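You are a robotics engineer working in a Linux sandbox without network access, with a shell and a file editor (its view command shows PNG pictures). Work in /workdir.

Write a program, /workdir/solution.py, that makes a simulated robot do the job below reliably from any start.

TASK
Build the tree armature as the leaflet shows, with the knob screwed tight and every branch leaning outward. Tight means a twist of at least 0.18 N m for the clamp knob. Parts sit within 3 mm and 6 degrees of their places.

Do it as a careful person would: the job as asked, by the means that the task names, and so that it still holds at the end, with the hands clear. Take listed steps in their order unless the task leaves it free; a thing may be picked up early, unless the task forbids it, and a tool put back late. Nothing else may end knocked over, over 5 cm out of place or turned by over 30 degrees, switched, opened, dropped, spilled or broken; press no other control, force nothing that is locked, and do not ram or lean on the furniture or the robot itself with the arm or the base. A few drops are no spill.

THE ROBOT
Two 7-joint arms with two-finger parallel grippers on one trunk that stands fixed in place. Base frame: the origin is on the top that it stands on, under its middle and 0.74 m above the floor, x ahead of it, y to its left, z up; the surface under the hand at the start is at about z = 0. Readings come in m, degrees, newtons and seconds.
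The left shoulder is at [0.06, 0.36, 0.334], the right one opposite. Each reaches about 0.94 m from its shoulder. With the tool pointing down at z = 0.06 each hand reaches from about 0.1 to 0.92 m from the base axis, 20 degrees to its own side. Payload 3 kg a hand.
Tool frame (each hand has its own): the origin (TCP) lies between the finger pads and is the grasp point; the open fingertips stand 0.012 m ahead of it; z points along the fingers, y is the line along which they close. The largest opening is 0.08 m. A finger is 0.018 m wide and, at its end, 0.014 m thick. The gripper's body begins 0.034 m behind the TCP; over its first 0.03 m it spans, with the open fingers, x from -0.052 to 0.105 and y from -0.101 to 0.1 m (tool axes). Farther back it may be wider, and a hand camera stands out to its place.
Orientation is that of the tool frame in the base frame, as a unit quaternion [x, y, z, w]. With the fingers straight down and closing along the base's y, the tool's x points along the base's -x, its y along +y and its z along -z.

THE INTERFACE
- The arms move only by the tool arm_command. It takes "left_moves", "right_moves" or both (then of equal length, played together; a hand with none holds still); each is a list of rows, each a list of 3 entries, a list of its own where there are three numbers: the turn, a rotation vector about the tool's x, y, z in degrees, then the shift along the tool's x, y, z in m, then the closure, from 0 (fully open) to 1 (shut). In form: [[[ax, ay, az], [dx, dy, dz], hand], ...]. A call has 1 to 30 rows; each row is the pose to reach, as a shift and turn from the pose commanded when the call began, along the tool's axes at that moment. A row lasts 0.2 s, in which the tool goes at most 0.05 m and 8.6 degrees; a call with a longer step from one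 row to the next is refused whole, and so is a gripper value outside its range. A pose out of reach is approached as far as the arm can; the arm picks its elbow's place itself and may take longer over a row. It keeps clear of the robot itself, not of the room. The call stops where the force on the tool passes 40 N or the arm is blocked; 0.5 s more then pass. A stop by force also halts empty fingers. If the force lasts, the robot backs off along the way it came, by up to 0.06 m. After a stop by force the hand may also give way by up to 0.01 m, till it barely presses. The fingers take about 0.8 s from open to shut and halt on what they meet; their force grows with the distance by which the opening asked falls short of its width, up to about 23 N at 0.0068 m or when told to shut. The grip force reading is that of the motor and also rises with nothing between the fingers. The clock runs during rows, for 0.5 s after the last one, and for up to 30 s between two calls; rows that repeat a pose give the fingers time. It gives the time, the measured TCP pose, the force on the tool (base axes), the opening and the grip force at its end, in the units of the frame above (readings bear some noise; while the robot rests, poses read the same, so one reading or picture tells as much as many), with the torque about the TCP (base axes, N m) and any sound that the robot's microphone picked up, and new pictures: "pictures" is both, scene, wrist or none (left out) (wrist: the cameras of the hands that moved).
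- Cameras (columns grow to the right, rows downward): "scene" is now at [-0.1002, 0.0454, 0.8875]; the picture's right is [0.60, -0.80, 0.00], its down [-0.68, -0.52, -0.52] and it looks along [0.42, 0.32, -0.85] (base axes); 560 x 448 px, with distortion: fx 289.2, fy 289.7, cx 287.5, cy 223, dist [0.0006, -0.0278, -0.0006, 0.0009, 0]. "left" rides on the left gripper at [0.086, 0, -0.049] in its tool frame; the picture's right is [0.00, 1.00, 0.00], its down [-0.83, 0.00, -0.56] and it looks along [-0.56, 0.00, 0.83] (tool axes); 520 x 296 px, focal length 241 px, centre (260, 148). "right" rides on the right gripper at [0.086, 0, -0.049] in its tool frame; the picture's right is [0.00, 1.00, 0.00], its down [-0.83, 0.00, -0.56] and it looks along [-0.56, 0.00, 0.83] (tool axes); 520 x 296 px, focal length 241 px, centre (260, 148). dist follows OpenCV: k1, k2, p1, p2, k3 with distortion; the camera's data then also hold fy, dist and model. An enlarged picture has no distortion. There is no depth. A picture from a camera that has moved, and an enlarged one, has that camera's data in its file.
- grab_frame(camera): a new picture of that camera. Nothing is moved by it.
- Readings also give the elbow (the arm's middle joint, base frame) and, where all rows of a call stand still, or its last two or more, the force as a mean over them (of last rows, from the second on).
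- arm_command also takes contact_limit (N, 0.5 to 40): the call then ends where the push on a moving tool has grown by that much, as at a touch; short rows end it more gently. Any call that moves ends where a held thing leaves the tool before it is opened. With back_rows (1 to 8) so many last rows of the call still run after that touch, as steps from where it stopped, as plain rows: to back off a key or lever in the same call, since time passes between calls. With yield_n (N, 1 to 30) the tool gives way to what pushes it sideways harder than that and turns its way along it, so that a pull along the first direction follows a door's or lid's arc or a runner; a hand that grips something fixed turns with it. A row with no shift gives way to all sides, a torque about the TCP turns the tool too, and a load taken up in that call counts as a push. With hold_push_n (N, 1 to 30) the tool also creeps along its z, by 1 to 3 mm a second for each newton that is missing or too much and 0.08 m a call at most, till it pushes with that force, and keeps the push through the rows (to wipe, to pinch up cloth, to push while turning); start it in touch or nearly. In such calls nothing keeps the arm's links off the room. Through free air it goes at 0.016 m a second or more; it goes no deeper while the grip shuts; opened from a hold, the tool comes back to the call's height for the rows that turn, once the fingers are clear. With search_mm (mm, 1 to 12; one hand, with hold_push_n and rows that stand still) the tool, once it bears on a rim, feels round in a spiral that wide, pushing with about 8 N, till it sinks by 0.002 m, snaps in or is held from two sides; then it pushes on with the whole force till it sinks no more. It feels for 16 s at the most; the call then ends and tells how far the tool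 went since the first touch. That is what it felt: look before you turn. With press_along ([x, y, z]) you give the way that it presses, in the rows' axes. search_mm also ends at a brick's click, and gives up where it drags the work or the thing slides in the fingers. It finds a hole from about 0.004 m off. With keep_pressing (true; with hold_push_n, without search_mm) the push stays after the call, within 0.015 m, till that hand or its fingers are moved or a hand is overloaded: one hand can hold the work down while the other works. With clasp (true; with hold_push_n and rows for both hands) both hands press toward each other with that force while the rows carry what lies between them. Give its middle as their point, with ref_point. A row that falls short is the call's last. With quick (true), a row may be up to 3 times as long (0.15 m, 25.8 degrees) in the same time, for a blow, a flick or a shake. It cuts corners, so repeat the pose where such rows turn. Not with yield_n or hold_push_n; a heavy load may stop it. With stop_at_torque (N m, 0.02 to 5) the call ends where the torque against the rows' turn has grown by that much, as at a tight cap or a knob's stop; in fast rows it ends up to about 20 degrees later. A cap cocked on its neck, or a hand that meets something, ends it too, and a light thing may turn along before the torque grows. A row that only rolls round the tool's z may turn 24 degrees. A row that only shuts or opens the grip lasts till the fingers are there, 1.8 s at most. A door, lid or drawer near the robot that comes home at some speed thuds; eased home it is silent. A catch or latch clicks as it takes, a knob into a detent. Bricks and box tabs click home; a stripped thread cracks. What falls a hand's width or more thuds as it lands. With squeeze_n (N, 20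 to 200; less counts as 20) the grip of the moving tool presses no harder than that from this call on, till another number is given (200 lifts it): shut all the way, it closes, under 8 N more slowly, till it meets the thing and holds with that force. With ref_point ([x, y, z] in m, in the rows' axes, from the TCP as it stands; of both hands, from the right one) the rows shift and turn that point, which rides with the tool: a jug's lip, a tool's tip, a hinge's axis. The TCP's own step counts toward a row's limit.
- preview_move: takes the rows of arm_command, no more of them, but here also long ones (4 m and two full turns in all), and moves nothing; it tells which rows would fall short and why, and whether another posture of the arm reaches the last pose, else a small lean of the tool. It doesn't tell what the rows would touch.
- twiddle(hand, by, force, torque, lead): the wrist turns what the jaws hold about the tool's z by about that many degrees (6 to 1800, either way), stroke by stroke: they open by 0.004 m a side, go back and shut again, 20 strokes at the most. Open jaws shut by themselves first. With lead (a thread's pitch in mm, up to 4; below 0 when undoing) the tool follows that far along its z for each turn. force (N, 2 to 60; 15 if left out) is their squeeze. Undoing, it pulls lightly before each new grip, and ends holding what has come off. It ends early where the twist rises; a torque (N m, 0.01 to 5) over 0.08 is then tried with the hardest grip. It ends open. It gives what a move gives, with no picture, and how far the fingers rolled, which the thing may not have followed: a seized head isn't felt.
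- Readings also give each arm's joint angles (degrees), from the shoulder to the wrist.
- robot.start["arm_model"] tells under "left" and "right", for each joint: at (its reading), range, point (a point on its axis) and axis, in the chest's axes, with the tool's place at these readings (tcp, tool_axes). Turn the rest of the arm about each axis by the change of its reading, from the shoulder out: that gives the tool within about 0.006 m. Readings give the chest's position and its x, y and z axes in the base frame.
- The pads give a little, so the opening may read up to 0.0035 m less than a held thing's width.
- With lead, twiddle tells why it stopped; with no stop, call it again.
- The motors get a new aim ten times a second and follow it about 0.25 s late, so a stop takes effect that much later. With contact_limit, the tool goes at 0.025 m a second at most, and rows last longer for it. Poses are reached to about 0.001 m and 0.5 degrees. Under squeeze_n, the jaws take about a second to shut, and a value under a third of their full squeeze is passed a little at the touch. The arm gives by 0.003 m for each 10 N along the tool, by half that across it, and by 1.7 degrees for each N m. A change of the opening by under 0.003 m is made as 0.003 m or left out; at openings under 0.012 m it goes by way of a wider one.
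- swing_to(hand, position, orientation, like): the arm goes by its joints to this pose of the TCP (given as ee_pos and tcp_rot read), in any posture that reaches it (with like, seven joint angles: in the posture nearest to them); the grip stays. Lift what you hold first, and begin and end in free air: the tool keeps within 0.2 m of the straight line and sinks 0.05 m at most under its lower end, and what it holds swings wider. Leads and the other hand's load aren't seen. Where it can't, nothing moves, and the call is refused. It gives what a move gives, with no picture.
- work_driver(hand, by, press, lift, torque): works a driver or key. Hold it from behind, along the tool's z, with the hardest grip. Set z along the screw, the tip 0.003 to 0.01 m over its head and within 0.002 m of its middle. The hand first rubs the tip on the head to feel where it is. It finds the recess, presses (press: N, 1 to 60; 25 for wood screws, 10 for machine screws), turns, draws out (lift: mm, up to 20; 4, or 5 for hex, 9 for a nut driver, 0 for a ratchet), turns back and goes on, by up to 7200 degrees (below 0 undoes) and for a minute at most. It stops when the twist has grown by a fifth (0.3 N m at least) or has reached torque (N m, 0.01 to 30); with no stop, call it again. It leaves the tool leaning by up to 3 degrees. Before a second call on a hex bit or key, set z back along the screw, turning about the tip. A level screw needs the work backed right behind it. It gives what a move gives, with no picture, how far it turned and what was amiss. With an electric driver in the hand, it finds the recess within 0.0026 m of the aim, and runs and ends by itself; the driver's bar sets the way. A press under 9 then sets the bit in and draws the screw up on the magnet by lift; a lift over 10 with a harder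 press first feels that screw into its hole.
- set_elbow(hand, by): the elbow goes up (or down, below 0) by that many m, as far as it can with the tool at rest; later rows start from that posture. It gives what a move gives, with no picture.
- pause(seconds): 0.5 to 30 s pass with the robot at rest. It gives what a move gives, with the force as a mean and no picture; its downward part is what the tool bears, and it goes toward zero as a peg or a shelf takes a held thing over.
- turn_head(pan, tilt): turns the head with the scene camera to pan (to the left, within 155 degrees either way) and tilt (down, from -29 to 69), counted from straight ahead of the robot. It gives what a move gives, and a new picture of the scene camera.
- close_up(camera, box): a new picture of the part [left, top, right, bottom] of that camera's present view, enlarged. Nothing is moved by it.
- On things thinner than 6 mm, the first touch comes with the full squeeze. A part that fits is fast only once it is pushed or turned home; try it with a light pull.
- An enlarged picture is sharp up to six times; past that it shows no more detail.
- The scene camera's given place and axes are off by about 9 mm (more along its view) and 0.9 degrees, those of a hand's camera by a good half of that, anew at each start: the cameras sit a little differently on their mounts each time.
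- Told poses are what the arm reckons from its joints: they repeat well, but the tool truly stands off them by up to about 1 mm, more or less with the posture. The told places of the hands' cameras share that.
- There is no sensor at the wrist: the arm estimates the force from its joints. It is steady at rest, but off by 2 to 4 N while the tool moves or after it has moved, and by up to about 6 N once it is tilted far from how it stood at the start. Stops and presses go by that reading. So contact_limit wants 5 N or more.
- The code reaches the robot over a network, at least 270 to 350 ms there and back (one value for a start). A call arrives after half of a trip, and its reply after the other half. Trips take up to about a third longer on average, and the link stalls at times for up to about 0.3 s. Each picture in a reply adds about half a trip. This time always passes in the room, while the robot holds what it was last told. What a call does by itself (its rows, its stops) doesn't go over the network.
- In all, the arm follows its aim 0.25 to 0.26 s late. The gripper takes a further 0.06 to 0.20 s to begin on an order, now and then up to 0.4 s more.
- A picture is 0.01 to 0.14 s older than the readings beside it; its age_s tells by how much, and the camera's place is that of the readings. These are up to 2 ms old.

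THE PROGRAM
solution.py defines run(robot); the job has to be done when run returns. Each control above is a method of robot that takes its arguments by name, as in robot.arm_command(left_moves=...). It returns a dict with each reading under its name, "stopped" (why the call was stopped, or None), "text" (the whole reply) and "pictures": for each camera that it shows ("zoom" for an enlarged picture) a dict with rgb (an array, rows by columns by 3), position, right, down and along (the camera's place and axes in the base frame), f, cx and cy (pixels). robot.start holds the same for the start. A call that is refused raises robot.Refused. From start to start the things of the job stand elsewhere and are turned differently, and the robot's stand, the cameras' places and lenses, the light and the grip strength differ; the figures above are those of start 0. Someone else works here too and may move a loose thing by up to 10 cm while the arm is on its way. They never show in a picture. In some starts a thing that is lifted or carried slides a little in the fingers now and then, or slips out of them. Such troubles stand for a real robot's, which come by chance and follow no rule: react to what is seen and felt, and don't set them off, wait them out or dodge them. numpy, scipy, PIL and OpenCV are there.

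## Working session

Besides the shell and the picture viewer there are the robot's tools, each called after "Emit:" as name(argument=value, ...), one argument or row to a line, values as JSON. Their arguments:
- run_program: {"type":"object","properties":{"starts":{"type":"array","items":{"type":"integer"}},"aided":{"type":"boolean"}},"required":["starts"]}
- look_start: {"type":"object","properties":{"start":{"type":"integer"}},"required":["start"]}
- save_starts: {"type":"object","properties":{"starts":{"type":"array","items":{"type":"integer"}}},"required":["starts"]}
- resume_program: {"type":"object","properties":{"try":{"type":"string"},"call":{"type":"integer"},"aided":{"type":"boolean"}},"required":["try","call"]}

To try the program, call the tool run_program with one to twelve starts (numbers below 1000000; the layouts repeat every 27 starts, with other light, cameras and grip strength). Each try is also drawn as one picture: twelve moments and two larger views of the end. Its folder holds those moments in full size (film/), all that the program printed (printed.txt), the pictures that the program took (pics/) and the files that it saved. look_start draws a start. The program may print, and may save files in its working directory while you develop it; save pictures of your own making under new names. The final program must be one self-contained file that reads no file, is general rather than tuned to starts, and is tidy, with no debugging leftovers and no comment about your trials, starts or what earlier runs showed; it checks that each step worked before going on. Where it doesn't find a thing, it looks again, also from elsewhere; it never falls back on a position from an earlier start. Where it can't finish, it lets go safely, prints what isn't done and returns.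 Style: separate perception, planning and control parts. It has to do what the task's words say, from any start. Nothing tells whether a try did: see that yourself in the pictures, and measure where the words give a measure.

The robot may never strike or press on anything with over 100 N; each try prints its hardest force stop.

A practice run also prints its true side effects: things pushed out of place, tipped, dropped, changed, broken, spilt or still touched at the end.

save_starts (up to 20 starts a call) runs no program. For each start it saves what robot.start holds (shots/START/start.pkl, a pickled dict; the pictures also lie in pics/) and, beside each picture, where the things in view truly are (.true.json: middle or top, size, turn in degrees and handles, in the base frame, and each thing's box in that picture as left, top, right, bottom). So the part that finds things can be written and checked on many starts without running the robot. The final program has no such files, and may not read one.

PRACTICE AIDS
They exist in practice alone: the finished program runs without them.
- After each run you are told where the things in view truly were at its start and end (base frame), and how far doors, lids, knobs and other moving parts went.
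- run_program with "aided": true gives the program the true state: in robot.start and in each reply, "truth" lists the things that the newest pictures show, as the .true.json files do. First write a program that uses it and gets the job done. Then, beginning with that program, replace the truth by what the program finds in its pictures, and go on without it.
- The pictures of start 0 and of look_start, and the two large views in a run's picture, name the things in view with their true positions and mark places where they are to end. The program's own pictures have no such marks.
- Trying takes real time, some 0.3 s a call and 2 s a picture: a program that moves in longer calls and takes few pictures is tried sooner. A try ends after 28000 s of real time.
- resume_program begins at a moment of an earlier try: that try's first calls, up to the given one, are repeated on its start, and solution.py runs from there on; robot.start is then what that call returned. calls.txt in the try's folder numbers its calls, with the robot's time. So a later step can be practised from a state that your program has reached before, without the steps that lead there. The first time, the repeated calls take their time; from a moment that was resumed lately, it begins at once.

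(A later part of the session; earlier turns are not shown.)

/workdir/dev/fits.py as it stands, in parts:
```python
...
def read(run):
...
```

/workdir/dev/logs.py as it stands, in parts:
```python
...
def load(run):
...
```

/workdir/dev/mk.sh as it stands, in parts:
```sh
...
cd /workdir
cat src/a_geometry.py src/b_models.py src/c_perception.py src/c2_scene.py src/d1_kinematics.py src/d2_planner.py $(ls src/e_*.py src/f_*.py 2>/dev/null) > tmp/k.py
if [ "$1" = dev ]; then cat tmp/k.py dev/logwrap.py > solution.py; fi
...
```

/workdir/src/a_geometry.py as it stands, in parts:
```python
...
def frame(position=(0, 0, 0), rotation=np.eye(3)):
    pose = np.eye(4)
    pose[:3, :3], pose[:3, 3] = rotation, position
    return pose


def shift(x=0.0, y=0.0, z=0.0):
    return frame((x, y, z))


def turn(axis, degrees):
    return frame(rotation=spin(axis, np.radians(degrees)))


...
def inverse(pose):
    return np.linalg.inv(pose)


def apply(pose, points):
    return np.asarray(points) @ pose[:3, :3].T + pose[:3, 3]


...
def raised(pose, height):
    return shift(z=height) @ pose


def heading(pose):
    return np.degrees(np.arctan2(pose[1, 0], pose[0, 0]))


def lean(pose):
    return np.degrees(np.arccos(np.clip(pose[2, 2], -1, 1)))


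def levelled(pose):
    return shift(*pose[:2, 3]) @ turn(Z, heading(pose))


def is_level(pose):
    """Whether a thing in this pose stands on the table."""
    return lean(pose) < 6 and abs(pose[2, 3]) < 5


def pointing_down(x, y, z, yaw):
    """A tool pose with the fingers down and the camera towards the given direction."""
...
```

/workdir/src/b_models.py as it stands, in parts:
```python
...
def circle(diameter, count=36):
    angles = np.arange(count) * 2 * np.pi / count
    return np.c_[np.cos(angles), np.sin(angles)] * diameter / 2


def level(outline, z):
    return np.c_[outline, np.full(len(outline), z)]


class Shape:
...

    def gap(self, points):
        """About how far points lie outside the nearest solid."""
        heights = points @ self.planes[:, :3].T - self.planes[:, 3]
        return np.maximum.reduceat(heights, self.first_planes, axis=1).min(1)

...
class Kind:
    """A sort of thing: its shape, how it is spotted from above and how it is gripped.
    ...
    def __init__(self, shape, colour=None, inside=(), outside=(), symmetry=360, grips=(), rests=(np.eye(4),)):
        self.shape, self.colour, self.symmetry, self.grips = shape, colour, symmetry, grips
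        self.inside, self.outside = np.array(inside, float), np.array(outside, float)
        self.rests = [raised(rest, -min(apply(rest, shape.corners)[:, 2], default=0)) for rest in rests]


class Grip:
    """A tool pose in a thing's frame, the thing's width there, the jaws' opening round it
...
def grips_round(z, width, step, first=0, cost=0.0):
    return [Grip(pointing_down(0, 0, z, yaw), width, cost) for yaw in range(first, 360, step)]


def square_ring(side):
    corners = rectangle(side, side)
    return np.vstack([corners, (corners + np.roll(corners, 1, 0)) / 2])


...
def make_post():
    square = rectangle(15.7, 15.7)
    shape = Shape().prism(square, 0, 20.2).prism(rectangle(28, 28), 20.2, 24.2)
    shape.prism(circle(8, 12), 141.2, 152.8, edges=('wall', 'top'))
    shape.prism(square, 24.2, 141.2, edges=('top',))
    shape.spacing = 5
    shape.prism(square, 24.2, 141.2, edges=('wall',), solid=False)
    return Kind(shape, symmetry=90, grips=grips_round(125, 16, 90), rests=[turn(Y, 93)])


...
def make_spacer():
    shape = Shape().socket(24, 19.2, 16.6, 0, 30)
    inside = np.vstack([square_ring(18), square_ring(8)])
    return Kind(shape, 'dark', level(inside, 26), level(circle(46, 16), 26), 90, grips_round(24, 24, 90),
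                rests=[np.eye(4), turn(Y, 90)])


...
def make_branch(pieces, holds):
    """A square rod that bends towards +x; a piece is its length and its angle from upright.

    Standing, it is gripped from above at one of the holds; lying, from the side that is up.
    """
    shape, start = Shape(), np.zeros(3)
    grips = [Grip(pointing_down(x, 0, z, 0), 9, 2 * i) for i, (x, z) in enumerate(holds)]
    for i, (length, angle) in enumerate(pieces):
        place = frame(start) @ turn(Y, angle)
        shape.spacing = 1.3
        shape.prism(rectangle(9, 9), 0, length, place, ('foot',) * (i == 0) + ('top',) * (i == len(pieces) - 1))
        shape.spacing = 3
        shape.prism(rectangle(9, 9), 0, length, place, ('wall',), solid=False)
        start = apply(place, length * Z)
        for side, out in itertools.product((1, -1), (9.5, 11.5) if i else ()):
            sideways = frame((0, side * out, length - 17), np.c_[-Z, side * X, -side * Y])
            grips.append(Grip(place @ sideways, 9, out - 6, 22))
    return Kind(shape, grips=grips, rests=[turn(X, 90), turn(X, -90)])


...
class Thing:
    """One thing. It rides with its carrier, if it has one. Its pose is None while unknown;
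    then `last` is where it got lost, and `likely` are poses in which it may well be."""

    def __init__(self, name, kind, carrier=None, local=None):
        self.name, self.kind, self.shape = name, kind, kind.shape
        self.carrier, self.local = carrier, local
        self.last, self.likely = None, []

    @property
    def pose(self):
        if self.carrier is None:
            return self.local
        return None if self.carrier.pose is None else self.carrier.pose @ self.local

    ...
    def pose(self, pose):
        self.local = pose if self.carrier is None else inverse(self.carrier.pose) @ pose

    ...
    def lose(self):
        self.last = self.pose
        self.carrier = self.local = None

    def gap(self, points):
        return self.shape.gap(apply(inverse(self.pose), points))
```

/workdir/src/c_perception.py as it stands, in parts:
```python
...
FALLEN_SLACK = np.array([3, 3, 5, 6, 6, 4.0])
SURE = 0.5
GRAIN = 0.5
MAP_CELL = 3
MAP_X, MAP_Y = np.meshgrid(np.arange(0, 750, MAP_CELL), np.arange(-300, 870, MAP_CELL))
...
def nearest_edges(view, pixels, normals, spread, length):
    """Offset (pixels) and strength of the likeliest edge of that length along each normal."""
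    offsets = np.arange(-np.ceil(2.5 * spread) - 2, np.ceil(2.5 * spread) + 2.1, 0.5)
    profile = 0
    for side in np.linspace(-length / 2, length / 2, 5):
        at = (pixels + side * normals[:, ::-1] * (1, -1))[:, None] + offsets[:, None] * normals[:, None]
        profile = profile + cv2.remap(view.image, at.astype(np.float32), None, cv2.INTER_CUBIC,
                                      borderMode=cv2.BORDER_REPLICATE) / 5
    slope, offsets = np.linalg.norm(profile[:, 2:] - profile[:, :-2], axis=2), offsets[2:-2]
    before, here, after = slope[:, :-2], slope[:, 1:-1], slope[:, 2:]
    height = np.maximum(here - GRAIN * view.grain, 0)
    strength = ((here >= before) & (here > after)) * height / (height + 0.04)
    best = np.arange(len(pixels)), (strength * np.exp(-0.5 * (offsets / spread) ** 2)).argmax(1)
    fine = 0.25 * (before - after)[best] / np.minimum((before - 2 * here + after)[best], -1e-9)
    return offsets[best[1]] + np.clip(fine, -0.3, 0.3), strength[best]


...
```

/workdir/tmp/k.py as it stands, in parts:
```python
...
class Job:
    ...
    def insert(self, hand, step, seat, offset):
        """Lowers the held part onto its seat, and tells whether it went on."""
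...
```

```bash
cd /workdir && cat dev/plot.py dev/logs.py dev/calls.py dev/mosaic.py dev/fits.py; nproc; free -g
```

```text
from t_plan import *
def plot(sc,extra=(),txt=''):
    im=np.full((400,280,3),255,np.uint8)
    def px(p): return np.int32(np.c_[np.array(p)[...,0]*0.38,(800-np.array(p)[...,1])*0.38])
    cv2.circle(im,tuple(px([[60,360]])[0].tolist()),int(400*.38),(200,200,255)); cv2.circle(im,tuple(px([[60,360]])[0].tolist()),int(80*.38),(0,0,0)); cv2.circle(im,tuple(px([[60,-360]])[0].tolist()),int(740*.38),(255,200,200))
    for t in sc.known():
        if t.carrier is None: cv2.polylines(im,[px(footprint(t))],True,{'green':(0,160,0),'yellow':(0,200,200),'brown':(30,80,160),'wood':(120,120,120),'dark':(0,0,0)}[t.kind.colour],1)
    for e in extra: cv2.polylines(im,[px(e)],True,(0,0,255),1)
    cv2.putText(im,txt,(3,14),0,0.5,(0,0,0)); im[:,-1]=0; im[-1]=0
    return im
if __name__=='__main__':
    import draw; ims=[]
    for s in sys.argv[1:]:
        st,sc=scene_of(s); ims.append(plot(sc,txt=str(int(s)%27)))
    draw.grid(ims,5)
import pickle, cv2, glob, numpy as np
def load(run):
    if not run.startswith('/'): run=sorted(glob.glob(f'/workdir/runs/{run}*'))[0] if not glob.glob(f'/workdir/runs/{run}') else f'/workdir/runs/{run}'
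    out=[]
    with open(run+'/log.pkl','rb') as f:
        while True:
            try: n,kw,r=pickle.load(f)
            except (EOFError,pickle.UnpicklingError): break
            if isinstance(r,dict):
                for p in r['pictures'].values(): p['rgb']=cv2.imdecode(p['rgb'],1)
            out.append((n,kw,r))
    return out
def truth(L,upto=None):
    T={}
    for n,kw,r in L[:upto]:
        if isinstance(r,dict) and r.get('truth'):
            seen={}
            for t in r['truth']: seen.setdefault(t['name'],[]).append(t)
            for k,v in seen.items():
                if len(v)>=len(T.get(k,[])): T[k]=v
    return T
from fits import *
def tool(st,h): return frame(1000*np.array(st[h+'_ee_pos']),Rotation.from_quat(st[h+'_tcp_rot']).as_matrix())
def ps(p): return '%s yaw %.0f tilt %.0f'%(p[:3,3].round(),heading(p),180-lean(p))
if __name__=='__main__':
  for a in sys.argv[1:]:
    run,*ns=a.split(':'); C,F=read(run); print(run)
    for n in [m for n in ns for m in range(int(n.split('-')[0]),int(n.split('-')[-1])+1)]:
        name,kw,r=C[n]; h=kw.get('hand') or ('left' if 'left_moves' in kw else 'right')
        if name in('close_up','preview_move'): continue
        st=[c[2] for c in C[:n] if isinstance(c[2],dict) and 'left_ee_pos' in c[2]][-1]
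        if isinstance(r,str): print(n,name,r); continue
        print(n,name[:5],h[0],ps(tool(r,h)),np.array(r[h+'_joint angles']).round(),'like %s'%np.array(kw['like']).round() if 'like' in kw else '',*[l[:200] for l in r['text'].split('\n') if not l.startswith(('left_','right_','chest','head','clock','stops','left joints','right joints'))])
from fits import *
def tool(st,h): return frame(1000*np.array(st[h+'_ee_pos']),Rotation.from_quat(st[h+'_tcp_rot']).as_matrix())
def pic(p): p=dict(p); p['rgb']=cv2.imdecode(p['rgb'],1); return p
def all_views(C,upto=60):
    st=C[0][2]; cams={h:Camera(pic(st['pictures'][h]),tool(st,h)) for h in('left','right')}; V=[]
    for n,(name,kw,r) in enumerate(C[:upto]):
        if isinstance(r,dict) and 'left_ee_pos' in r: st=r
        if name=='close_up' and kw['camera'] in cams:
            h=kw['camera']; p=pic(r['pictures']['zoom']); v=View(p,cams[h],tool(st,h),1000*st[h+'_grip_width']); v.rgb=p['rgb']; v.n=n; V.append(v)
    return V
def mosaic(V,cell=5):
    gx,gy=np.meshgrid(np.arange(900,-200,-cell),np.arange(1200,-700,-cell),indexing='ij'); P=np.dstack([gx,gy,0*gx]); tot=0; W=1e-6
    for v in V:
        px=v.project(P).astype(np.float32); L=cv2.remap((np.dstack([v.rgb,np.ones(v.size[::-1])])*v.clear()[...,None]).astype(np.float32),px,None,cv2.INTER_LINEAR)
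        w=unit(v.pose[:3,3]-P)[...,2:]**8; tot=tot+L[...,:3]*w; W=W+L[...,3:]*w
    im=(tot/W).astype(np.uint8)
    for y in range(-600,1200,200): cv2.line(im,((1200-y)//cell,0),((1200-y)//cell,8),(255,0,0)); cv2.putText(im,str(y),((1200-y)//cell-12,20),0,0.3,(255,0,0))
    for x in range(0,900,200): cv2.line(im,(0,(900-x)//cell),(8,(900-x)//cell),(255,0,0))
    return im
if __name__=='__main__':
    ims=[]
    for r in sys.argv[1:]:
        C,F=read(r); im=mosaic(all_views(C,45)[:7]); cv2.putText(im,r,(4,215),0,0.5,(255,255,0)); ims.append(im)
    draw.grid(ims,3)
import sys,time,pickle,os; sys.path.insert(0,'/workdir/dev'); sys.path.insert(0,'/workdir/tmp')
import cv2,glob,numpy as np
import k,draw
from k import *
np.set_printoptions(precision=1,suppress=True,linewidth=200)
def read(run):
    run=sorted(glob.glob(f'/workdir/runs/{run}'))[0]; C=[]; F=[]
    with open(run+'/log.pkl','rb') as f:
        while True:
            try: n,kw,r=pickle.load(f)
            except (EOFError,pickle.UnpicklingError): break
            if n=='fit': F.append(kw)
            else: C.append((n,kw,r))
    return C,F
class Cam: pass
def view_of(C,f):
    p=dict(C[f['n']][2]['pictures']['zoom']); p['rgb']=cv2.imdecode(p['rgb'],1); c=Cam(); c.mount,c.white=f['mount'],f['white']
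    return View(p,c,f['tool'],f['opening'])
def setup(f):
    sc=Scene()
    for t,p in zip(sc.things,f['poses']): t.carrier=None; t.local=p
    t=sc.things[f['thing']]; mem=[sc.things[i] for i in f['members']]; shape=Shape()
    for m in mem: shape.join(m.shape,inverse(t.pose)@m.pose)
    return sc,t,shape,sc.known(*mem)
NAMES=[t.name for t in Scene().things]
def show(C,f,pose=None,s=1.3,txt=''):
    v=view_of(C,f); sc,t,shape,others=setup(f); im=draw.base(v,s); draw.dots(im,k,v,shape,f['result'] if pose is None else pose,others,s)
    cv2.putText(im,f"{f['n']} {t.name} {f['support']:.2f} {txt}",(4,16),0,0.55,(255,0,0),2); return im
def truth_of(C,n,name):
    return [t for t in C[n][2].get('truth') or [] if name.split()[0] in t['name'] and name.split()[-1] in t['name']]
if __name__=='__main__':
    ims=[]
    for a in sys.argv[1:]:
        run,*ns=a.split(':'); C,F=read(run)
        for n in ns:
            n,_,nm=n.partition('/'); ims+=[show(C,f) for f in F if f['n']==int(n) and nm in NAMES[f['thing']]][-1:]
    draw.grid(ims,2)
2
               total        used        free      shared  buff/cache   available
Mem:               3           0           3           0           0           3
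Swap:              0           0           0
```

```bash
cd /workdir && sed -n 125,150p runs/017_start0/trace.txt | cut -c1-200; python dev/calls.py 017_start0:297-309; grep -n twiddle runs/017_start0/calls.txt | cut -c1-200; grep -n -B1 -A2 twiddle runs/017_start7/calls.txt | cut -c1-200
```

```text
290 526s   fit  knob 0.75/80 [-0.5  0.4 -0.3 -0.2 -1.  -0. ] at [371.1 129.1 173.6] 
290 526s MOUNTED knob wall 1739
294 530s   fit  board 0.90/80 [-0.1 -0.2 -0.6 -0.   0.  -0.1] at [372.2 127.9  -0.6] 
295 530s   fit  post 0.90/365 [ 0.1  0.1 -0.1  0.   0.1  0.1] at [373.4 129.4  24.5] 
295 530s   fit  knob 0.73/81 [-0.1  0.1 -0.2  1.   1.3  0. ] at [371.4 129.  173.4] 
297 538s   feel err [ 0.1 -0.1  0.   0.2  0.1 -0.1] at [370.9 129.3 192.4] F [0.7 1.7 0. ] w 48.2 
297 538s REACH knob left tilt 2 yaw 29 cost 0.0 [  33.5  -14.1    3.5  158.3    0.1   34.5 -113.8]
298 538s REFUSED twiddle the controller broke the call off; the robot may have moved
298 538s TROUBLE screw twiddle was refused: the controller broke the call off; the robot may have moved
299 605s TROUBLE glide the left hand fell short: None
299 605s NOWAY left 0.00970961057826625 [370.9 129.2 192.4]
303 609s   fit  board 0.97/78 [-0.1  1.6  0.4 -0.   0.  -0.2] at [372.1 129.5   0.4] 
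304 609s   fit  post 0.67/367 [-0.1 -0.2 -0.1  0.8  0.6 -1.5] at [373.  131.1  25.4] 
304 609s   fit  knob 0.70/78 [-0.6  0.2 -0.9 -0.  -0.3  0.1] at [373.1 128.6 173.4] 
305 612s   glide err [ 0.2  0.6  0.2  0.1  0.3 -0. ]
306 617s   feel err [ 0.1 -0.1 -0.1  0.1  0.3 -0. ] at [373.  128.6 192.5] F [ 1.9  1.3 -0.3] w 48.8 
306 617s REACH knob left tilt 1 yaw -2 cost 0.0 [  39.1  -13.5   -2.6  157.4   -2.8   35.5 -143.3]
307 681s   screw False at [371.6 128.  190.3] F [ 0.8  0.  -0.3] w 45.3 None
308 725s STOPPED twiddle the twist at the wrist rose to the torque asked for
308 725s   screw True at [372.4 128.3 188.4] F [ 0.1  0.7 -1.7] w 46.0 the twist at the wrist rose to the torque asked for
310 727s   fit  board 0.95/92 [ 0.6 -0.5  0.3 -0.   0.  -0.1] at [372.7 128.9   0.3] 
311 727s   fit  post 0.88/308 [-0.2 -0.3 -0.4 -0.2  0.   0.9] at [373.5 130.2  25. ] 
311 727s   fit  knob 0.84/80 [ 0.1  0.  -0.4  0.8  0.5  0.1] at [372.5 128.4 166.6] 
312 730s   glide err [ 0.2 -0.  -0.8  0.  -0.   0. ]
317 739s   fit  holder 1.00/103 [ 0.9 -1.7 -1.3  0.   0.   0. ] at [382.4 636.3  -1.3] 
318 739s   fit  long branch 0.84/77 [ 0.  -0.   0.1  0.1  0.1 -0.2] at [384.8 756.6   3.8] 
017_start0
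297 arm_c l [371. 129. 192.] yaw 29 tilt 2 [  34.  -14.    4.  158.    0.   34. -114.] 
298 twiddle the controller broke the call off; the robot may have moved
299 arm_c l [367. 127. 315.] yaw -51 tilt 2 [  48.  -29.  -10.  150.   -6.   57. -189.] 
301 arm_c l [371. 129. 273.] yaw -31 tilt 2 [  44.  -25.   -7.  154.   -5.   49. -170.] 
302 arm_c l [371. 129. 273.] yaw -31 tilt 2 [  44.  -25.   -7.  154.   -5.   49. -170.] 
305 arm_c l [373. 128. 272.] yaw -2 tilt 1 [  39.  -24.   -2.  153.   -2.   50. -144.] 
306 arm_c l [373. 129. 192.] yaw -2 tilt 1 [  39.  -14.   -3.  157.   -3.   36. -143.] 
307 twidd l [372. 128. 190.] yaw -53 tilt 1 [  47.  -14.  -10.  158.   -6.   35. -192.]  fingers rolled: 950.0 strokes: 6
308 twidd l [372. 128. 188.] yaw 108 tilt 1 [ 26. -13.  12. 158.   3.  35. -37.]  fingers rolled: 235.0 strokes: 5 stopped: the twist at the wrist rose to the torque asked for
309 arm_c l [372. 128. 269.] yaw 108 tilt 1 [ 27. -24.  10. 153.   4.  50. -38.] 
306:306 681.2 s twiddle
307:307 725.0 s twiddle
351-351 674.4 s arm_command
352:352 741.1 s twiddle
353:353 774.6 s twiddle
354-354 776.4 s arm_command
355-355 776.8 s close_up
```

```bash
cd /workdir && grep -n "TROUBLE\|SOUND\|FIND\|NOWAY" runs/017_start7/trace.txt | cut -c1-200; sed -n 100,140p runs/017_start7/trace.txt | cut -c1-170; grep -n "TROUBLE\|SOUND" runs/017_start1/trace.txt | head -8 | cut -c1-200; grep -l "slipped" runs/*/trace.txt
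```

```text
1:43 65s FIND [('leaflet', array([621.9, 273.7])), ('holder', array([461. , 503.4])), ('large ring', array([182.5,  49.8])), ('medium ring', array([332.5,  26.1])), ('small ring', array([230.2, 132.1]
102:242 434s SOUND heard: thud
103:242 434s TROUBLE check_hold a part has slipped out of the right hand
105:247 438s FIND [('two-way hub', array([431.5,  43.2]))] missing []
112:257 457s TROUBLE check_hold a part has slipped out of the right hand
113:262 462s FIND [('two-way hub', array([426.7,  39.3]))] missing []
121:277 489s SOUND heard: thud
122:277 489s TROUBLE check_hold a part has slipped out of the left hand
124:286 502s FIND [('two-way hub', array([451.8,  34.5]))] missing []
161:344 598s TROUBLE screw twiddle was refused: the controller broke the call off; the robot may have moved
162:345 663s TROUBLE glide the left hand fell short: None
163:345 663s NOWAY left 0.002056931282873712 [350.1 640.  340. ]
164:345 663s TROUBLE reach the left hand does not get out of the way
274:510 1043s TROUBLE glide the right hand fell short: None
275:510 1043s NOWAY right 5.4018704804458695 [411.6 265.9 320. ]
276:511 1044s TROUBLE glide the right hand fell short: None
277:511 1044s NOWAY right 0.0006479398295342147 [351.6 205.9 320. ]
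278:514 1047s TROUBLE glide the right hand fell short: None
279:514 1047s NOWAY right 0.0015341166025417293 [ 350.1 -330.   340. ]
239 427s   grip at [414.5 -61.6  17.5] F [1.5 0.3 3. ] w 25.5 27.0
242 434s STOPPED swing_to stopped (right hand): the held thing left the tool; the commanded pose is now the measured one
242 434s SOUND heard: thud
242 434s TROUBLE check_hold a part has slipped out of the right hand
243 435s   glide err [ 3.8 -2.2 -2.   0.2 -0.1  0.5]
247 438s FIND [('two-way hub', array([431.5,  43.2]))] missing []
249 442s   swing [ 39.3   0.9   8.1 119.7  -0.2  59.4 -37. ] [54.6, 1.0, -7.4, 119.6, 0.3, 59.5, -37.6]
253 447s   fit  two-way hub 0.86/231 [-0.3 -0.3 -0.9 -0.  -0.   0.3] at [431.8  42.8  -0.9] 
255 454s   feel err [-0.5  0.  -0.  -0.2  0.  -0. ] at [431.8  43.3  17.1] F [1.9 0.  0.7] w 43.5 
255 454s REACH two-way hub right tilt 0 yaw -95 cost 0.1 [ 51.5  33.7  -3.6 124.9   5.7  21.6 -41.5]
256 455s   grip at [431.8  43.3  17.2] F [2. 0. 1.] w 25.5 27.6
257 457s STOPPED arm_command stopped in row 5 (right hand): the held thing left the tool; the commanded pose is now the measured one
257 457s TROUBLE check_hold a part has slipped out of the right hand
262 462s FIND [('two-way hub', array([426.7,  39.3]))] missing []
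266 469s   glide err [-0.6  0.7  0.4 -0.1  0.1 -0. ]
272 478s   fit  two-way hub 0.82/232 [-0.8  1.3 -0.8 -0.   0.   0. ] at [425.3  38.6  -0.8] 
273 480s   glide err [-0.4  0.7  0.3 -0.1  0.1  0.1]
274 484s   feel err [ 0.3  0.3 -0.1 -0.1  0.1  0.1] at [425.6  38.9  17.3] F [-1.1  1.4 -0.3] w 42.9 
274 484s REACH two-way hub left tilt 0 yaw 84 cost 0.1 [ 32.5  28.2   6.7 137.1 -12.7  15.2 -45.6]
275 486s   grip at [425.6  38.9  17.3] F [-1.1  1.4 -0.3] w 25.5 27.0
277 489s STOPPED arm_command stopped in row 4 (left hand): the held thing left the tool; the commanded pose is now the measured one
277 489s SOUND heard: thud
277 489s TROUBLE check_hold a part has slipped out of the left hand
282 498s   glide err [-0.2 -0.   0.8 -0.   0.   0. ]
286 502s FIND [('two-way hub', array([451.8,  34.5]))] missing []
296 518s   fit  two-way hub 0.82/232 [-1.   2.  -0.7 -0.   0.  -0.2] at [450.   33.1  -0.7] 
298 525s   feel err [ 0.1  0.3 -0.1 -0.1 -0.1  0.2] at [450.3  33.3  17.4] F [-0.9  0.   1.2] w 43.9 
298 525s REACH two-way hub left tilt 0 yaw 103 cost 0.1 [ 40.2  29.8  -0.2 133.    0.4  17.  -37.7]
299 527s   grip at [450.2  33.3  17.1] F [-0.8  0.1  1.1] w 25.5 26.8
305 535s   fit  board 0.90/92 [-0.6 -0.4 -1.   0.  -0.   0.1] at [411.1 204.7  -1. ] 
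306 535s   fit  post 0.87/405 [-0.6 -0.1  0.3 -0.1 -0.5 -0. ] at [411.3 204.8  24. ] 
307 535s   fit held two-way hub 0.83/150 [ 0.5 -0.7 -1.3 -0.1 -1.8 -0.3] at [411.1 204.1 229.8] 
309 541s   feel err [-0.4  0.2 -3.5  0.2 -0.1  0.2] at [412.1 204.8 163.9] F [-2.1  0.7  2.4] w 25.5 stopped in row 9 (left hand): the force on the tool changed 
309 541s INSERT two-way hub True ((0, 0),) [-0.6 -0.1  1.5  0.2  0.1 -0.2]
312 545s   fit  board 0.91/93 [ 0.1  0.1 -1.1  0.  -0.   0. ] at [411.2 204.8  -1.1] 
313 545s   fit  post 0.79/570 [-0.2  0.1  0.2  0.1  0.  -0.3] at [411.6 205.2  24. ] 
313 545s   fit  two-way hub 0.83/225 [-0.   0.  -0.2 -0.1 -0.2 -0.3] at [411.  205.7 145.9] 
313 545s MOUNTED two-way hub wall 1578
314 550s   glide err [ 0.3 -0.4 -0.7 -0.  -0.  -0. ]
319 557s   fit  knob 0.72/74 [ 0.5 -1.1  0.2  0.  -0.  -0.4] at [248.7 483.7   0.2] 
321 566s   feel err [-0.2  0.5  0.4 -0.1  0.1  0.1] at [248.3 484.   21.6] F [-1.4  0.3  2.3] w 48.5 
25:98 184s TROUBLE grip the grip missed the large ring
35:125 238s TROUBLE check_hold a part has slipped out of the right hand
43:163 301s TROUBLE glide the left hand fell short: stopped in row 7 (left hand): the force on the tool passed its limit at 40 N (the readings are from after the stop); the commanded pose is now the m
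46:165 303s TROUBLE glide the left hand fell short: stopped in row 3 (left hand): the force on the tool passed its limit at 44 N (the readings are from after the stop); the commanded pose is now the m
49:167 306s TROUBLE glide the left hand fell short: stopped in row 3 (left hand): the force on the tool passed its limit at 40 N (the readings are from after the stop); the commanded pose is now the m
52:169 309s TROUBLE glide the left hand fell short: stopped in row 3 (left hand): the force on the tool passed its limit at 54 N (the readings are from after the stop); the commanded pose is now the m
56:173 317s TROUBLE glide the left hand fell short: stopped in row 7 (left hand): the force on the tool passed its limit at 40 N (the readings are from after the stop); the commanded pose is now the m
59:175 320s TROUBLE glide the left hand fell short: stopped in row 3 (left hand): the force on the tool passed its limit at 40 N (the readings are from after the stop); the commanded pose is now the m
runs/017_start1/trace.txt
runs/017_start7/trace.txt
```

```bash
cd /workdir && tail -32 runs/017_start8/trace.txt | cut -c1-210; python dev/calls.py 017_start8:450-461 | cut -c1-330
```

```text
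472 982s TROUBLE glide the left hand fell short: stopped in row 1 (left hand): the arm was blocked (arm near the robot's body); the commanded pose is now the measured one
472 982s NOWAY left 110.2035666433195 [409.3 208.9 206.2]
472 982s TROUBLE mount there is no way for the short branch to its place
473 984s STOPPED arm_command stopped in row 1 (left hand): the arm was blocked (arm near the robot's body); the commanded pose is now the measured one
473 984s TROUBLE glide the left hand fell short: stopped in row 1 (left hand): the arm was blocked (arm near the robot's body); the commanded pose is now the measured one
473 984s NOWAY left 0.06514991635312549 [258.  630.1  57.5]
474 986s STOPPED arm_command stopped in row 1 (left hand): the arm was blocked (arm near the robot's body); the commanded pose is now the measured one
474 986s TROUBLE glide the left hand fell short: stopped in row 1 (left hand): the arm was blocked (arm near the robot's body); the commanded pose is now the measured one
474 986s NOWAY left 0.09106189414607647 [158.  710.1  57.5]
475 987s STOPPED arm_command stopped in row 1 (left hand): the arm was blocked (arm near the robot's body); the commanded pose is now the measured one
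475 987s TROUBLE glide the left hand fell short: stopped in row 1 (left hand): the arm was blocked (arm near the robot's body); the commanded pose is now the measured one
475 987s NOWAY left 0.1336029291290751 [222.   69.9  57.5]
476 989s STOPPED arm_command stopped in row 1 (left hand): the arm was blocked (arm near the robot's body); the commanded pose is now the measured one
476 989s TROUBLE glide the left hand fell short: stopped in row 1 (left hand): the arm was blocked (arm near the robot's body); the commanded pose is now the measured one
476 989s NOWAY left 0.16133820460386647 [362.   49.9  57.5]
476 989s Traceback (most recent call last):
  File "solution.py", line 1525, in run
    try: _run(_L)
         ~~~~^^^^
  File "solution.py", line 1456, in run
    job.withdraw()
    ~~~~~~~~~~~~^^
  File "solution.py", line 1446, in withdraw
    self.set_down(self.held_by(hand))
    ~~~~~~~~~~~~~^^^^^^^^^^^^^^^^^^^^
  File "solution.py", line 1351, in set_down
    hand, seat = self.fetch(step)
                 ~~~~~~~~~~^^^^^^
  File "solution.py", line 1341, in fetch
    raise Trouble(f'there is no way for the {part.name} to its place')
<run_path>.Trouble: there is no way for the short branch to its place

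017_start8
450 arm_c l [400. 282. 317.] yaw 96 tilt 1 [ 14. -35.  -1. 155.  -0.  60. -71.] 
451 swing l [379. 451. 317.] yaw 11 tilt 12 [   6.  -50.  -23.  164.  -22.   53. -168.] like [   5.  -50.  -21.  164.  -20.   52. -169.]
453 arm_c l [380. 450. 141.] yaw -12 tilt 12 [  20.  -19.  -51.  173.  -33.   12. -190.] 
454 arm_c l [380. 450. 141.] yaw -12 tilt 12 [  20.  -19.  -51.  173.  -33.   12. -190.] 
457 arm_c l [380. 450. 141.] yaw -13 tilt 12 [  21.  -19.  -51.  173.  -33.   12. -191.] 
458 arm_c l [380. 451.  62.] yaw -13 tilt 12 [ 124.  -11. -147.  172.   -7.  -11. -210.] 
459 arm_c l [380. 451.  62.] yaw -13 tilt 12 [ 124.  -11. -147.  172.   -7.  -11. -210.] 
460 arm_c l [379. 450.  79.] yaw -13 tilt 12 [ 102.   -7. -129.  172.  -21.   -6. -199.]  left hand out of reach, approached as far as the arm can: row 1 (row 1: the arm would meet the robot's body; short by 0.009 m and 0.0 degrees)
461 arm_c l [380. 450.  79.] yaw -13 tilt 12 [ 103.   -7. -129.  172.  -21.   -6. -200.]  stopped in row 1 (left hand): the arm was blocked (arm near the robot's body); the commanded pose is now the measured one
```

```bash
cd /workdir && python dev/calls.py 017_start7:503-520 | cut -c1-330; grep -h "controller\|commanded" runs/*/trace.txt | sed 's/^[0-9]* [0-9]*s //; s/[0-9]\+/N/g' | sort | uniq -c | sort -rn | head -12 | cut -c1-220
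```

```text
017_start7
503 arm_c l [418. 169. 317.] yaw -133 tilt 14 [ 27. -22.  -4. 143.  14.  63.  64.] 
504 swing l [350. 640. 340.] yaw 180 tilt 0 [-45. -26.   1. 144.   0.  62. -44.] like [-47. -26.   2. 144.   1.  62. -45.]
506 arm_c l [350. 640. 340.] yaw -180 tilt 0 [-45. -26.   1. 144.   0.  62. -44.] 
507 arm_c r [ 379. -326.  339.] yaw -180 tilt 0 [  4. -42.   1. 156.   1.  67.   5.] 
508 swing r [411. 266. 320.] yaw 134 tilt 0 [ 74.  33. -18.  74.  10.  74. 102.] like [ 75.  34. -20.  74.  11.  74. 101.]
510 arm_c r [411. 266. 320.] yaw 93 tilt 0 [ 102.   82. -108.   69.   89.  109.  119.] 
511 arm_c r [411. 266. 320.] yaw 93 tilt 0 [ 102.   82. -108.   69.   89.  109.  119.]  right hand out of reach, approached as far as the arm can: row 1 (row 1: joint 7 at its end (1 is at the shoulder); short by 0.0 m and 7.0 degrees)
513 arm_c l [350. 640. 340.] yaw -180 tilt 0 [-45. -26.   1. 144.   0.  62. -44.] 
514 arm_c r [411. 266. 320.] yaw 93 tilt 0 [ 102.   82. -108.   69.   89.  109.  119.]  right hand out of reach, approached as far as the arm can: row 1 (row 1: joint 7 at its end (1 is at the shoulder); short by 0.0 m and 7.0 degrees)
     22 STOPPED arm_command stopped in row N (left hand): the force on the tool passed its limit at N N (the readings are from after the stop); the commanded pose is now the mea
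     20 TROUBLE glide the left hand fell short: stopped in row N (left hand): the force on the tool passed its limit at N N (the readings are from after the stop); the commanded pose is now the measured one
     16 TROUBLE glide the left hand fell short: stopped in row N (left hand): the arm was blocked (arm near the robot's body); the commanded pose is now the measured one
     16 STOPPED arm_command stopped in row N (left hand): the arm was blocked (arm near the robot's body); the commanded pose is now the measured one
      5 TROUBLE screw twiddle was refused: the controller broke the call off; the robot may have moved
      5 REFUSED twiddle the controller broke the call off; the robot may have moved
      2 STOPPED arm_command stopped in row N (right hand): the held thing left the tool; the commanded pose is now the measured one
      1 STOPPED swing_to stopped (right hand): the held thing left the tool; the commanded pose is now the measured one
      1 STOPPED arm_command stopped in row N (left hand): the held thing left the tool; the commanded pose is now the measured oneTraceback (most recent call last):
  File "/workdir/dev/calls.py", line 8, in <module>
    name,kw,r=C[n]; h=kw.get('hand') or ('left' if 'left_moves' in kw else 'right')
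              ~^^^
IndexError: list index out of range
```

```bash
cd /workdir && python - <<'EOF'
import re
def sub(path, old, new, count=1):
    s = open(path).read()
    assert s.count(old) >= 1, (path, old)
    open(path, 'w').write(s.replace(old, new, count))

# geometry
sub('src/a_geometry.py', '''def levelled(pose):
    return shift(*pose[:2, 3]) @ turn(Z, heading(pose))


def is_level(pose):
    """Whether a thing in this pose stands on the table."""
    return lean(pose) < 6 and abs(pose[2, 3]) < 5


''', '')

# models
sub('src/b_models.py', '''        self.rests = [raised(rest, -min(apply(rest, shape.corners)[:, 2], default=0)) for rest in rests]
''', '''        self.rests = [raised(rest, -apply(rest, shape.corners)[:, 2].min(initial=0)) for rest in rests]

    def settled(self, pose):
        """The pose made exact if it is about one of resting on the table, else None."""
        for rest in self.rests:
            exact = turn(Z, heading(pose @ inverse(rest))) @ rest
            exact[:2, 3] += (apply(pose, self.shape.middle) - apply(exact, self.shape.middle))[:2]
            if np.abs(apply(pose, self.shape.corners) - apply(exact, self.shape.corners)).max() < 6:
                return exact
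        return None
''')
sub('src/b_models.py', '''def square_ring(side):''', '''def side_grips(place, z, width, sides):
    """Grips for a rod that lies on the table, from those sides of it that may be up."""
    return [Grip(place @ turn(Z, side) @ frame((0, out, z), np.c_[-Z, X, -Y]), width, 3.5 + extra, width + 13)
            for side in sides for extra in (0, 2) for out in [14 + extra - width / 2]]


def square_ring(side):''')
sub('src/b_models.py', '''    return Kind(shape, symmetry=90, grips=grips_round(125, 16, 90), rests=[turn(Y, 93)])''',
'''    grips = grips_round(125, 16, 90) + side_grips(np.eye(4), 105, 16, range(0, 360, 90))
    return Kind(shape, symmetry=90, grips=grips, rests=[turn(Y, 93)])''')
sub('src/b_models.py', '''    return Kind(shape, 'dark', level(inside, 26), level(circle(46, 16), 26), 90, grips_round(24, 24, 90),
                rests=[np.eye(4), turn(Y, 90)])''',
'''    grips = grips_round(24, 24, 90) + side_grips(np.eye(4), 20, 24, range(0, 360, 90))
    grips += side_grips(shift(z=30) @ turn(X, 180), 20, 24, range(0, 360, 90))[:0]
    return Kind(shape, 'dark', level(inside, 26), level(circle(46, 16), 26), 90, grips, [np.eye(4), turn(Y, 90)])''')
sub('src/b_models.py', '''    grips += side_grips(shift(z=30) @ turn(X, 180), 20, 24, range(0, 360, 90))[:0]
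''', '')
sub('src/b_models.py', '''        for side, out in itertools.product((1, -1), (9.5, 11.5) if i else ()):
            sideways = frame((0, side * out, length - 17), np.c_[-Z, side * X, -side * Y])
            grips.append(Grip(place @ sideways, 9, out - 6, 22))
''', '''        grips += side_grips(place, length - 17, 9, (0, 180) if i else ())
''')
sub('src/b_models.py', '''    """One thing. It rides with its carrier, if it has one. Its pose is None while unknown;
    then `last` is where it got lost, and `likely` are poses in which it may well be."""
''', '''    """One thing. It rides with its carrier, if it has one. Its pose is None while unknown.

    `missed_at` are the poses in which it was missed since it was last gripped, and `likely`
    those in which it may end if it slips.
    """
''')
sub('src/b_models.py', "self.last, self.likely = None, []", "self.missed_at, self.likely = [], []")
sub('src/b_models.py', '''        self.last = self.pose
        self.carrier = self.local = None
''', '''        if self.pose is not None:
            self.missed_at.append(self.pose)
            self.carrier = self.local = None
''')
sub('src/b_models.py', '''    def gap(self, points):
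        return self.shape.gap(apply(inverse(self.pose), points))''', '''    def gap(self, points):
        return self.shape.gap(apply(inverse(self.pose), points))
''')
sub('src/c_perception.py', 'SURE = 0.5\nGRAIN = 0.5\n', 'SURE = 0.55\n')
sub('src/c_perception.py', 'here - GRAIN * view.grain', 'here - view.grain')
EOF
tail -c 200 src/b_models.py | cat -A | tail -4; head -3 src/c_perception.py | cat -A; grep -c "INSERT.*False" runs/017_*/trace.txt; python - <<'EOF'
import sys; sys.path.insert(0,'/workdir/dev')
import pickle,cv2
f=open('/workdir/runs/017_start0/log.pkl','rb')
for i in range(70):
    n,kw,r=pickle.load(f)
    if n=='close_up': print(kw, cv2.imdecode(r['pictures']['zoom']['rgb'],1).shape, r['pictures']['zoom']['f'], 'left_ee_pos' in r)
EOF
```

```text
$
    def gap(self, points):$
        return self.shape.gap(apply(inverse(self.pose), points))$
$
$
# ---------------------------------------------------------------- perception$
$
runs/017_start0/trace.txt:0
runs/017_start1/trace.txt:0
runs/017_start2/trace.txt:0
runs/017_start3/trace.txt:0
runs/017_start4/trace.txt:0
runs/017_start6/trace.txt:0
runs/017_start7/trace.txt:0
runs/017_start8/trace.txt:0
{'camera': 'right', 'box': [0, 0, 520, 296]} (296, 520, 3) 241.2 False
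{'camera': 'right', 'box': [0, 0, 520, 296]} (296, 520, 3) 241.2 False
{'camera': 'right', 'box': [0, 0, 520, 296]} (296, 520, 3) 241.2 False
{'camera': 'left', 'box': [0, 0, 520, 296]} (296, 520, 3) 241.2 False
{'camera': 'left', 'box': [0, 0, 520, 296]} (296, 520, 3) 241.2 False
{'camera': 'left', 'box': [0, 0, 520, 296]} (296, 520, 3) 241.2 False
{'camera': 'left', 'box': [0, 0, 520, 296]} (296, 520, 3) 241.2 False
{'camera': 'right', 'box': [125, 61, 390, 212]} (296, 520, 3) 472.8 False
```

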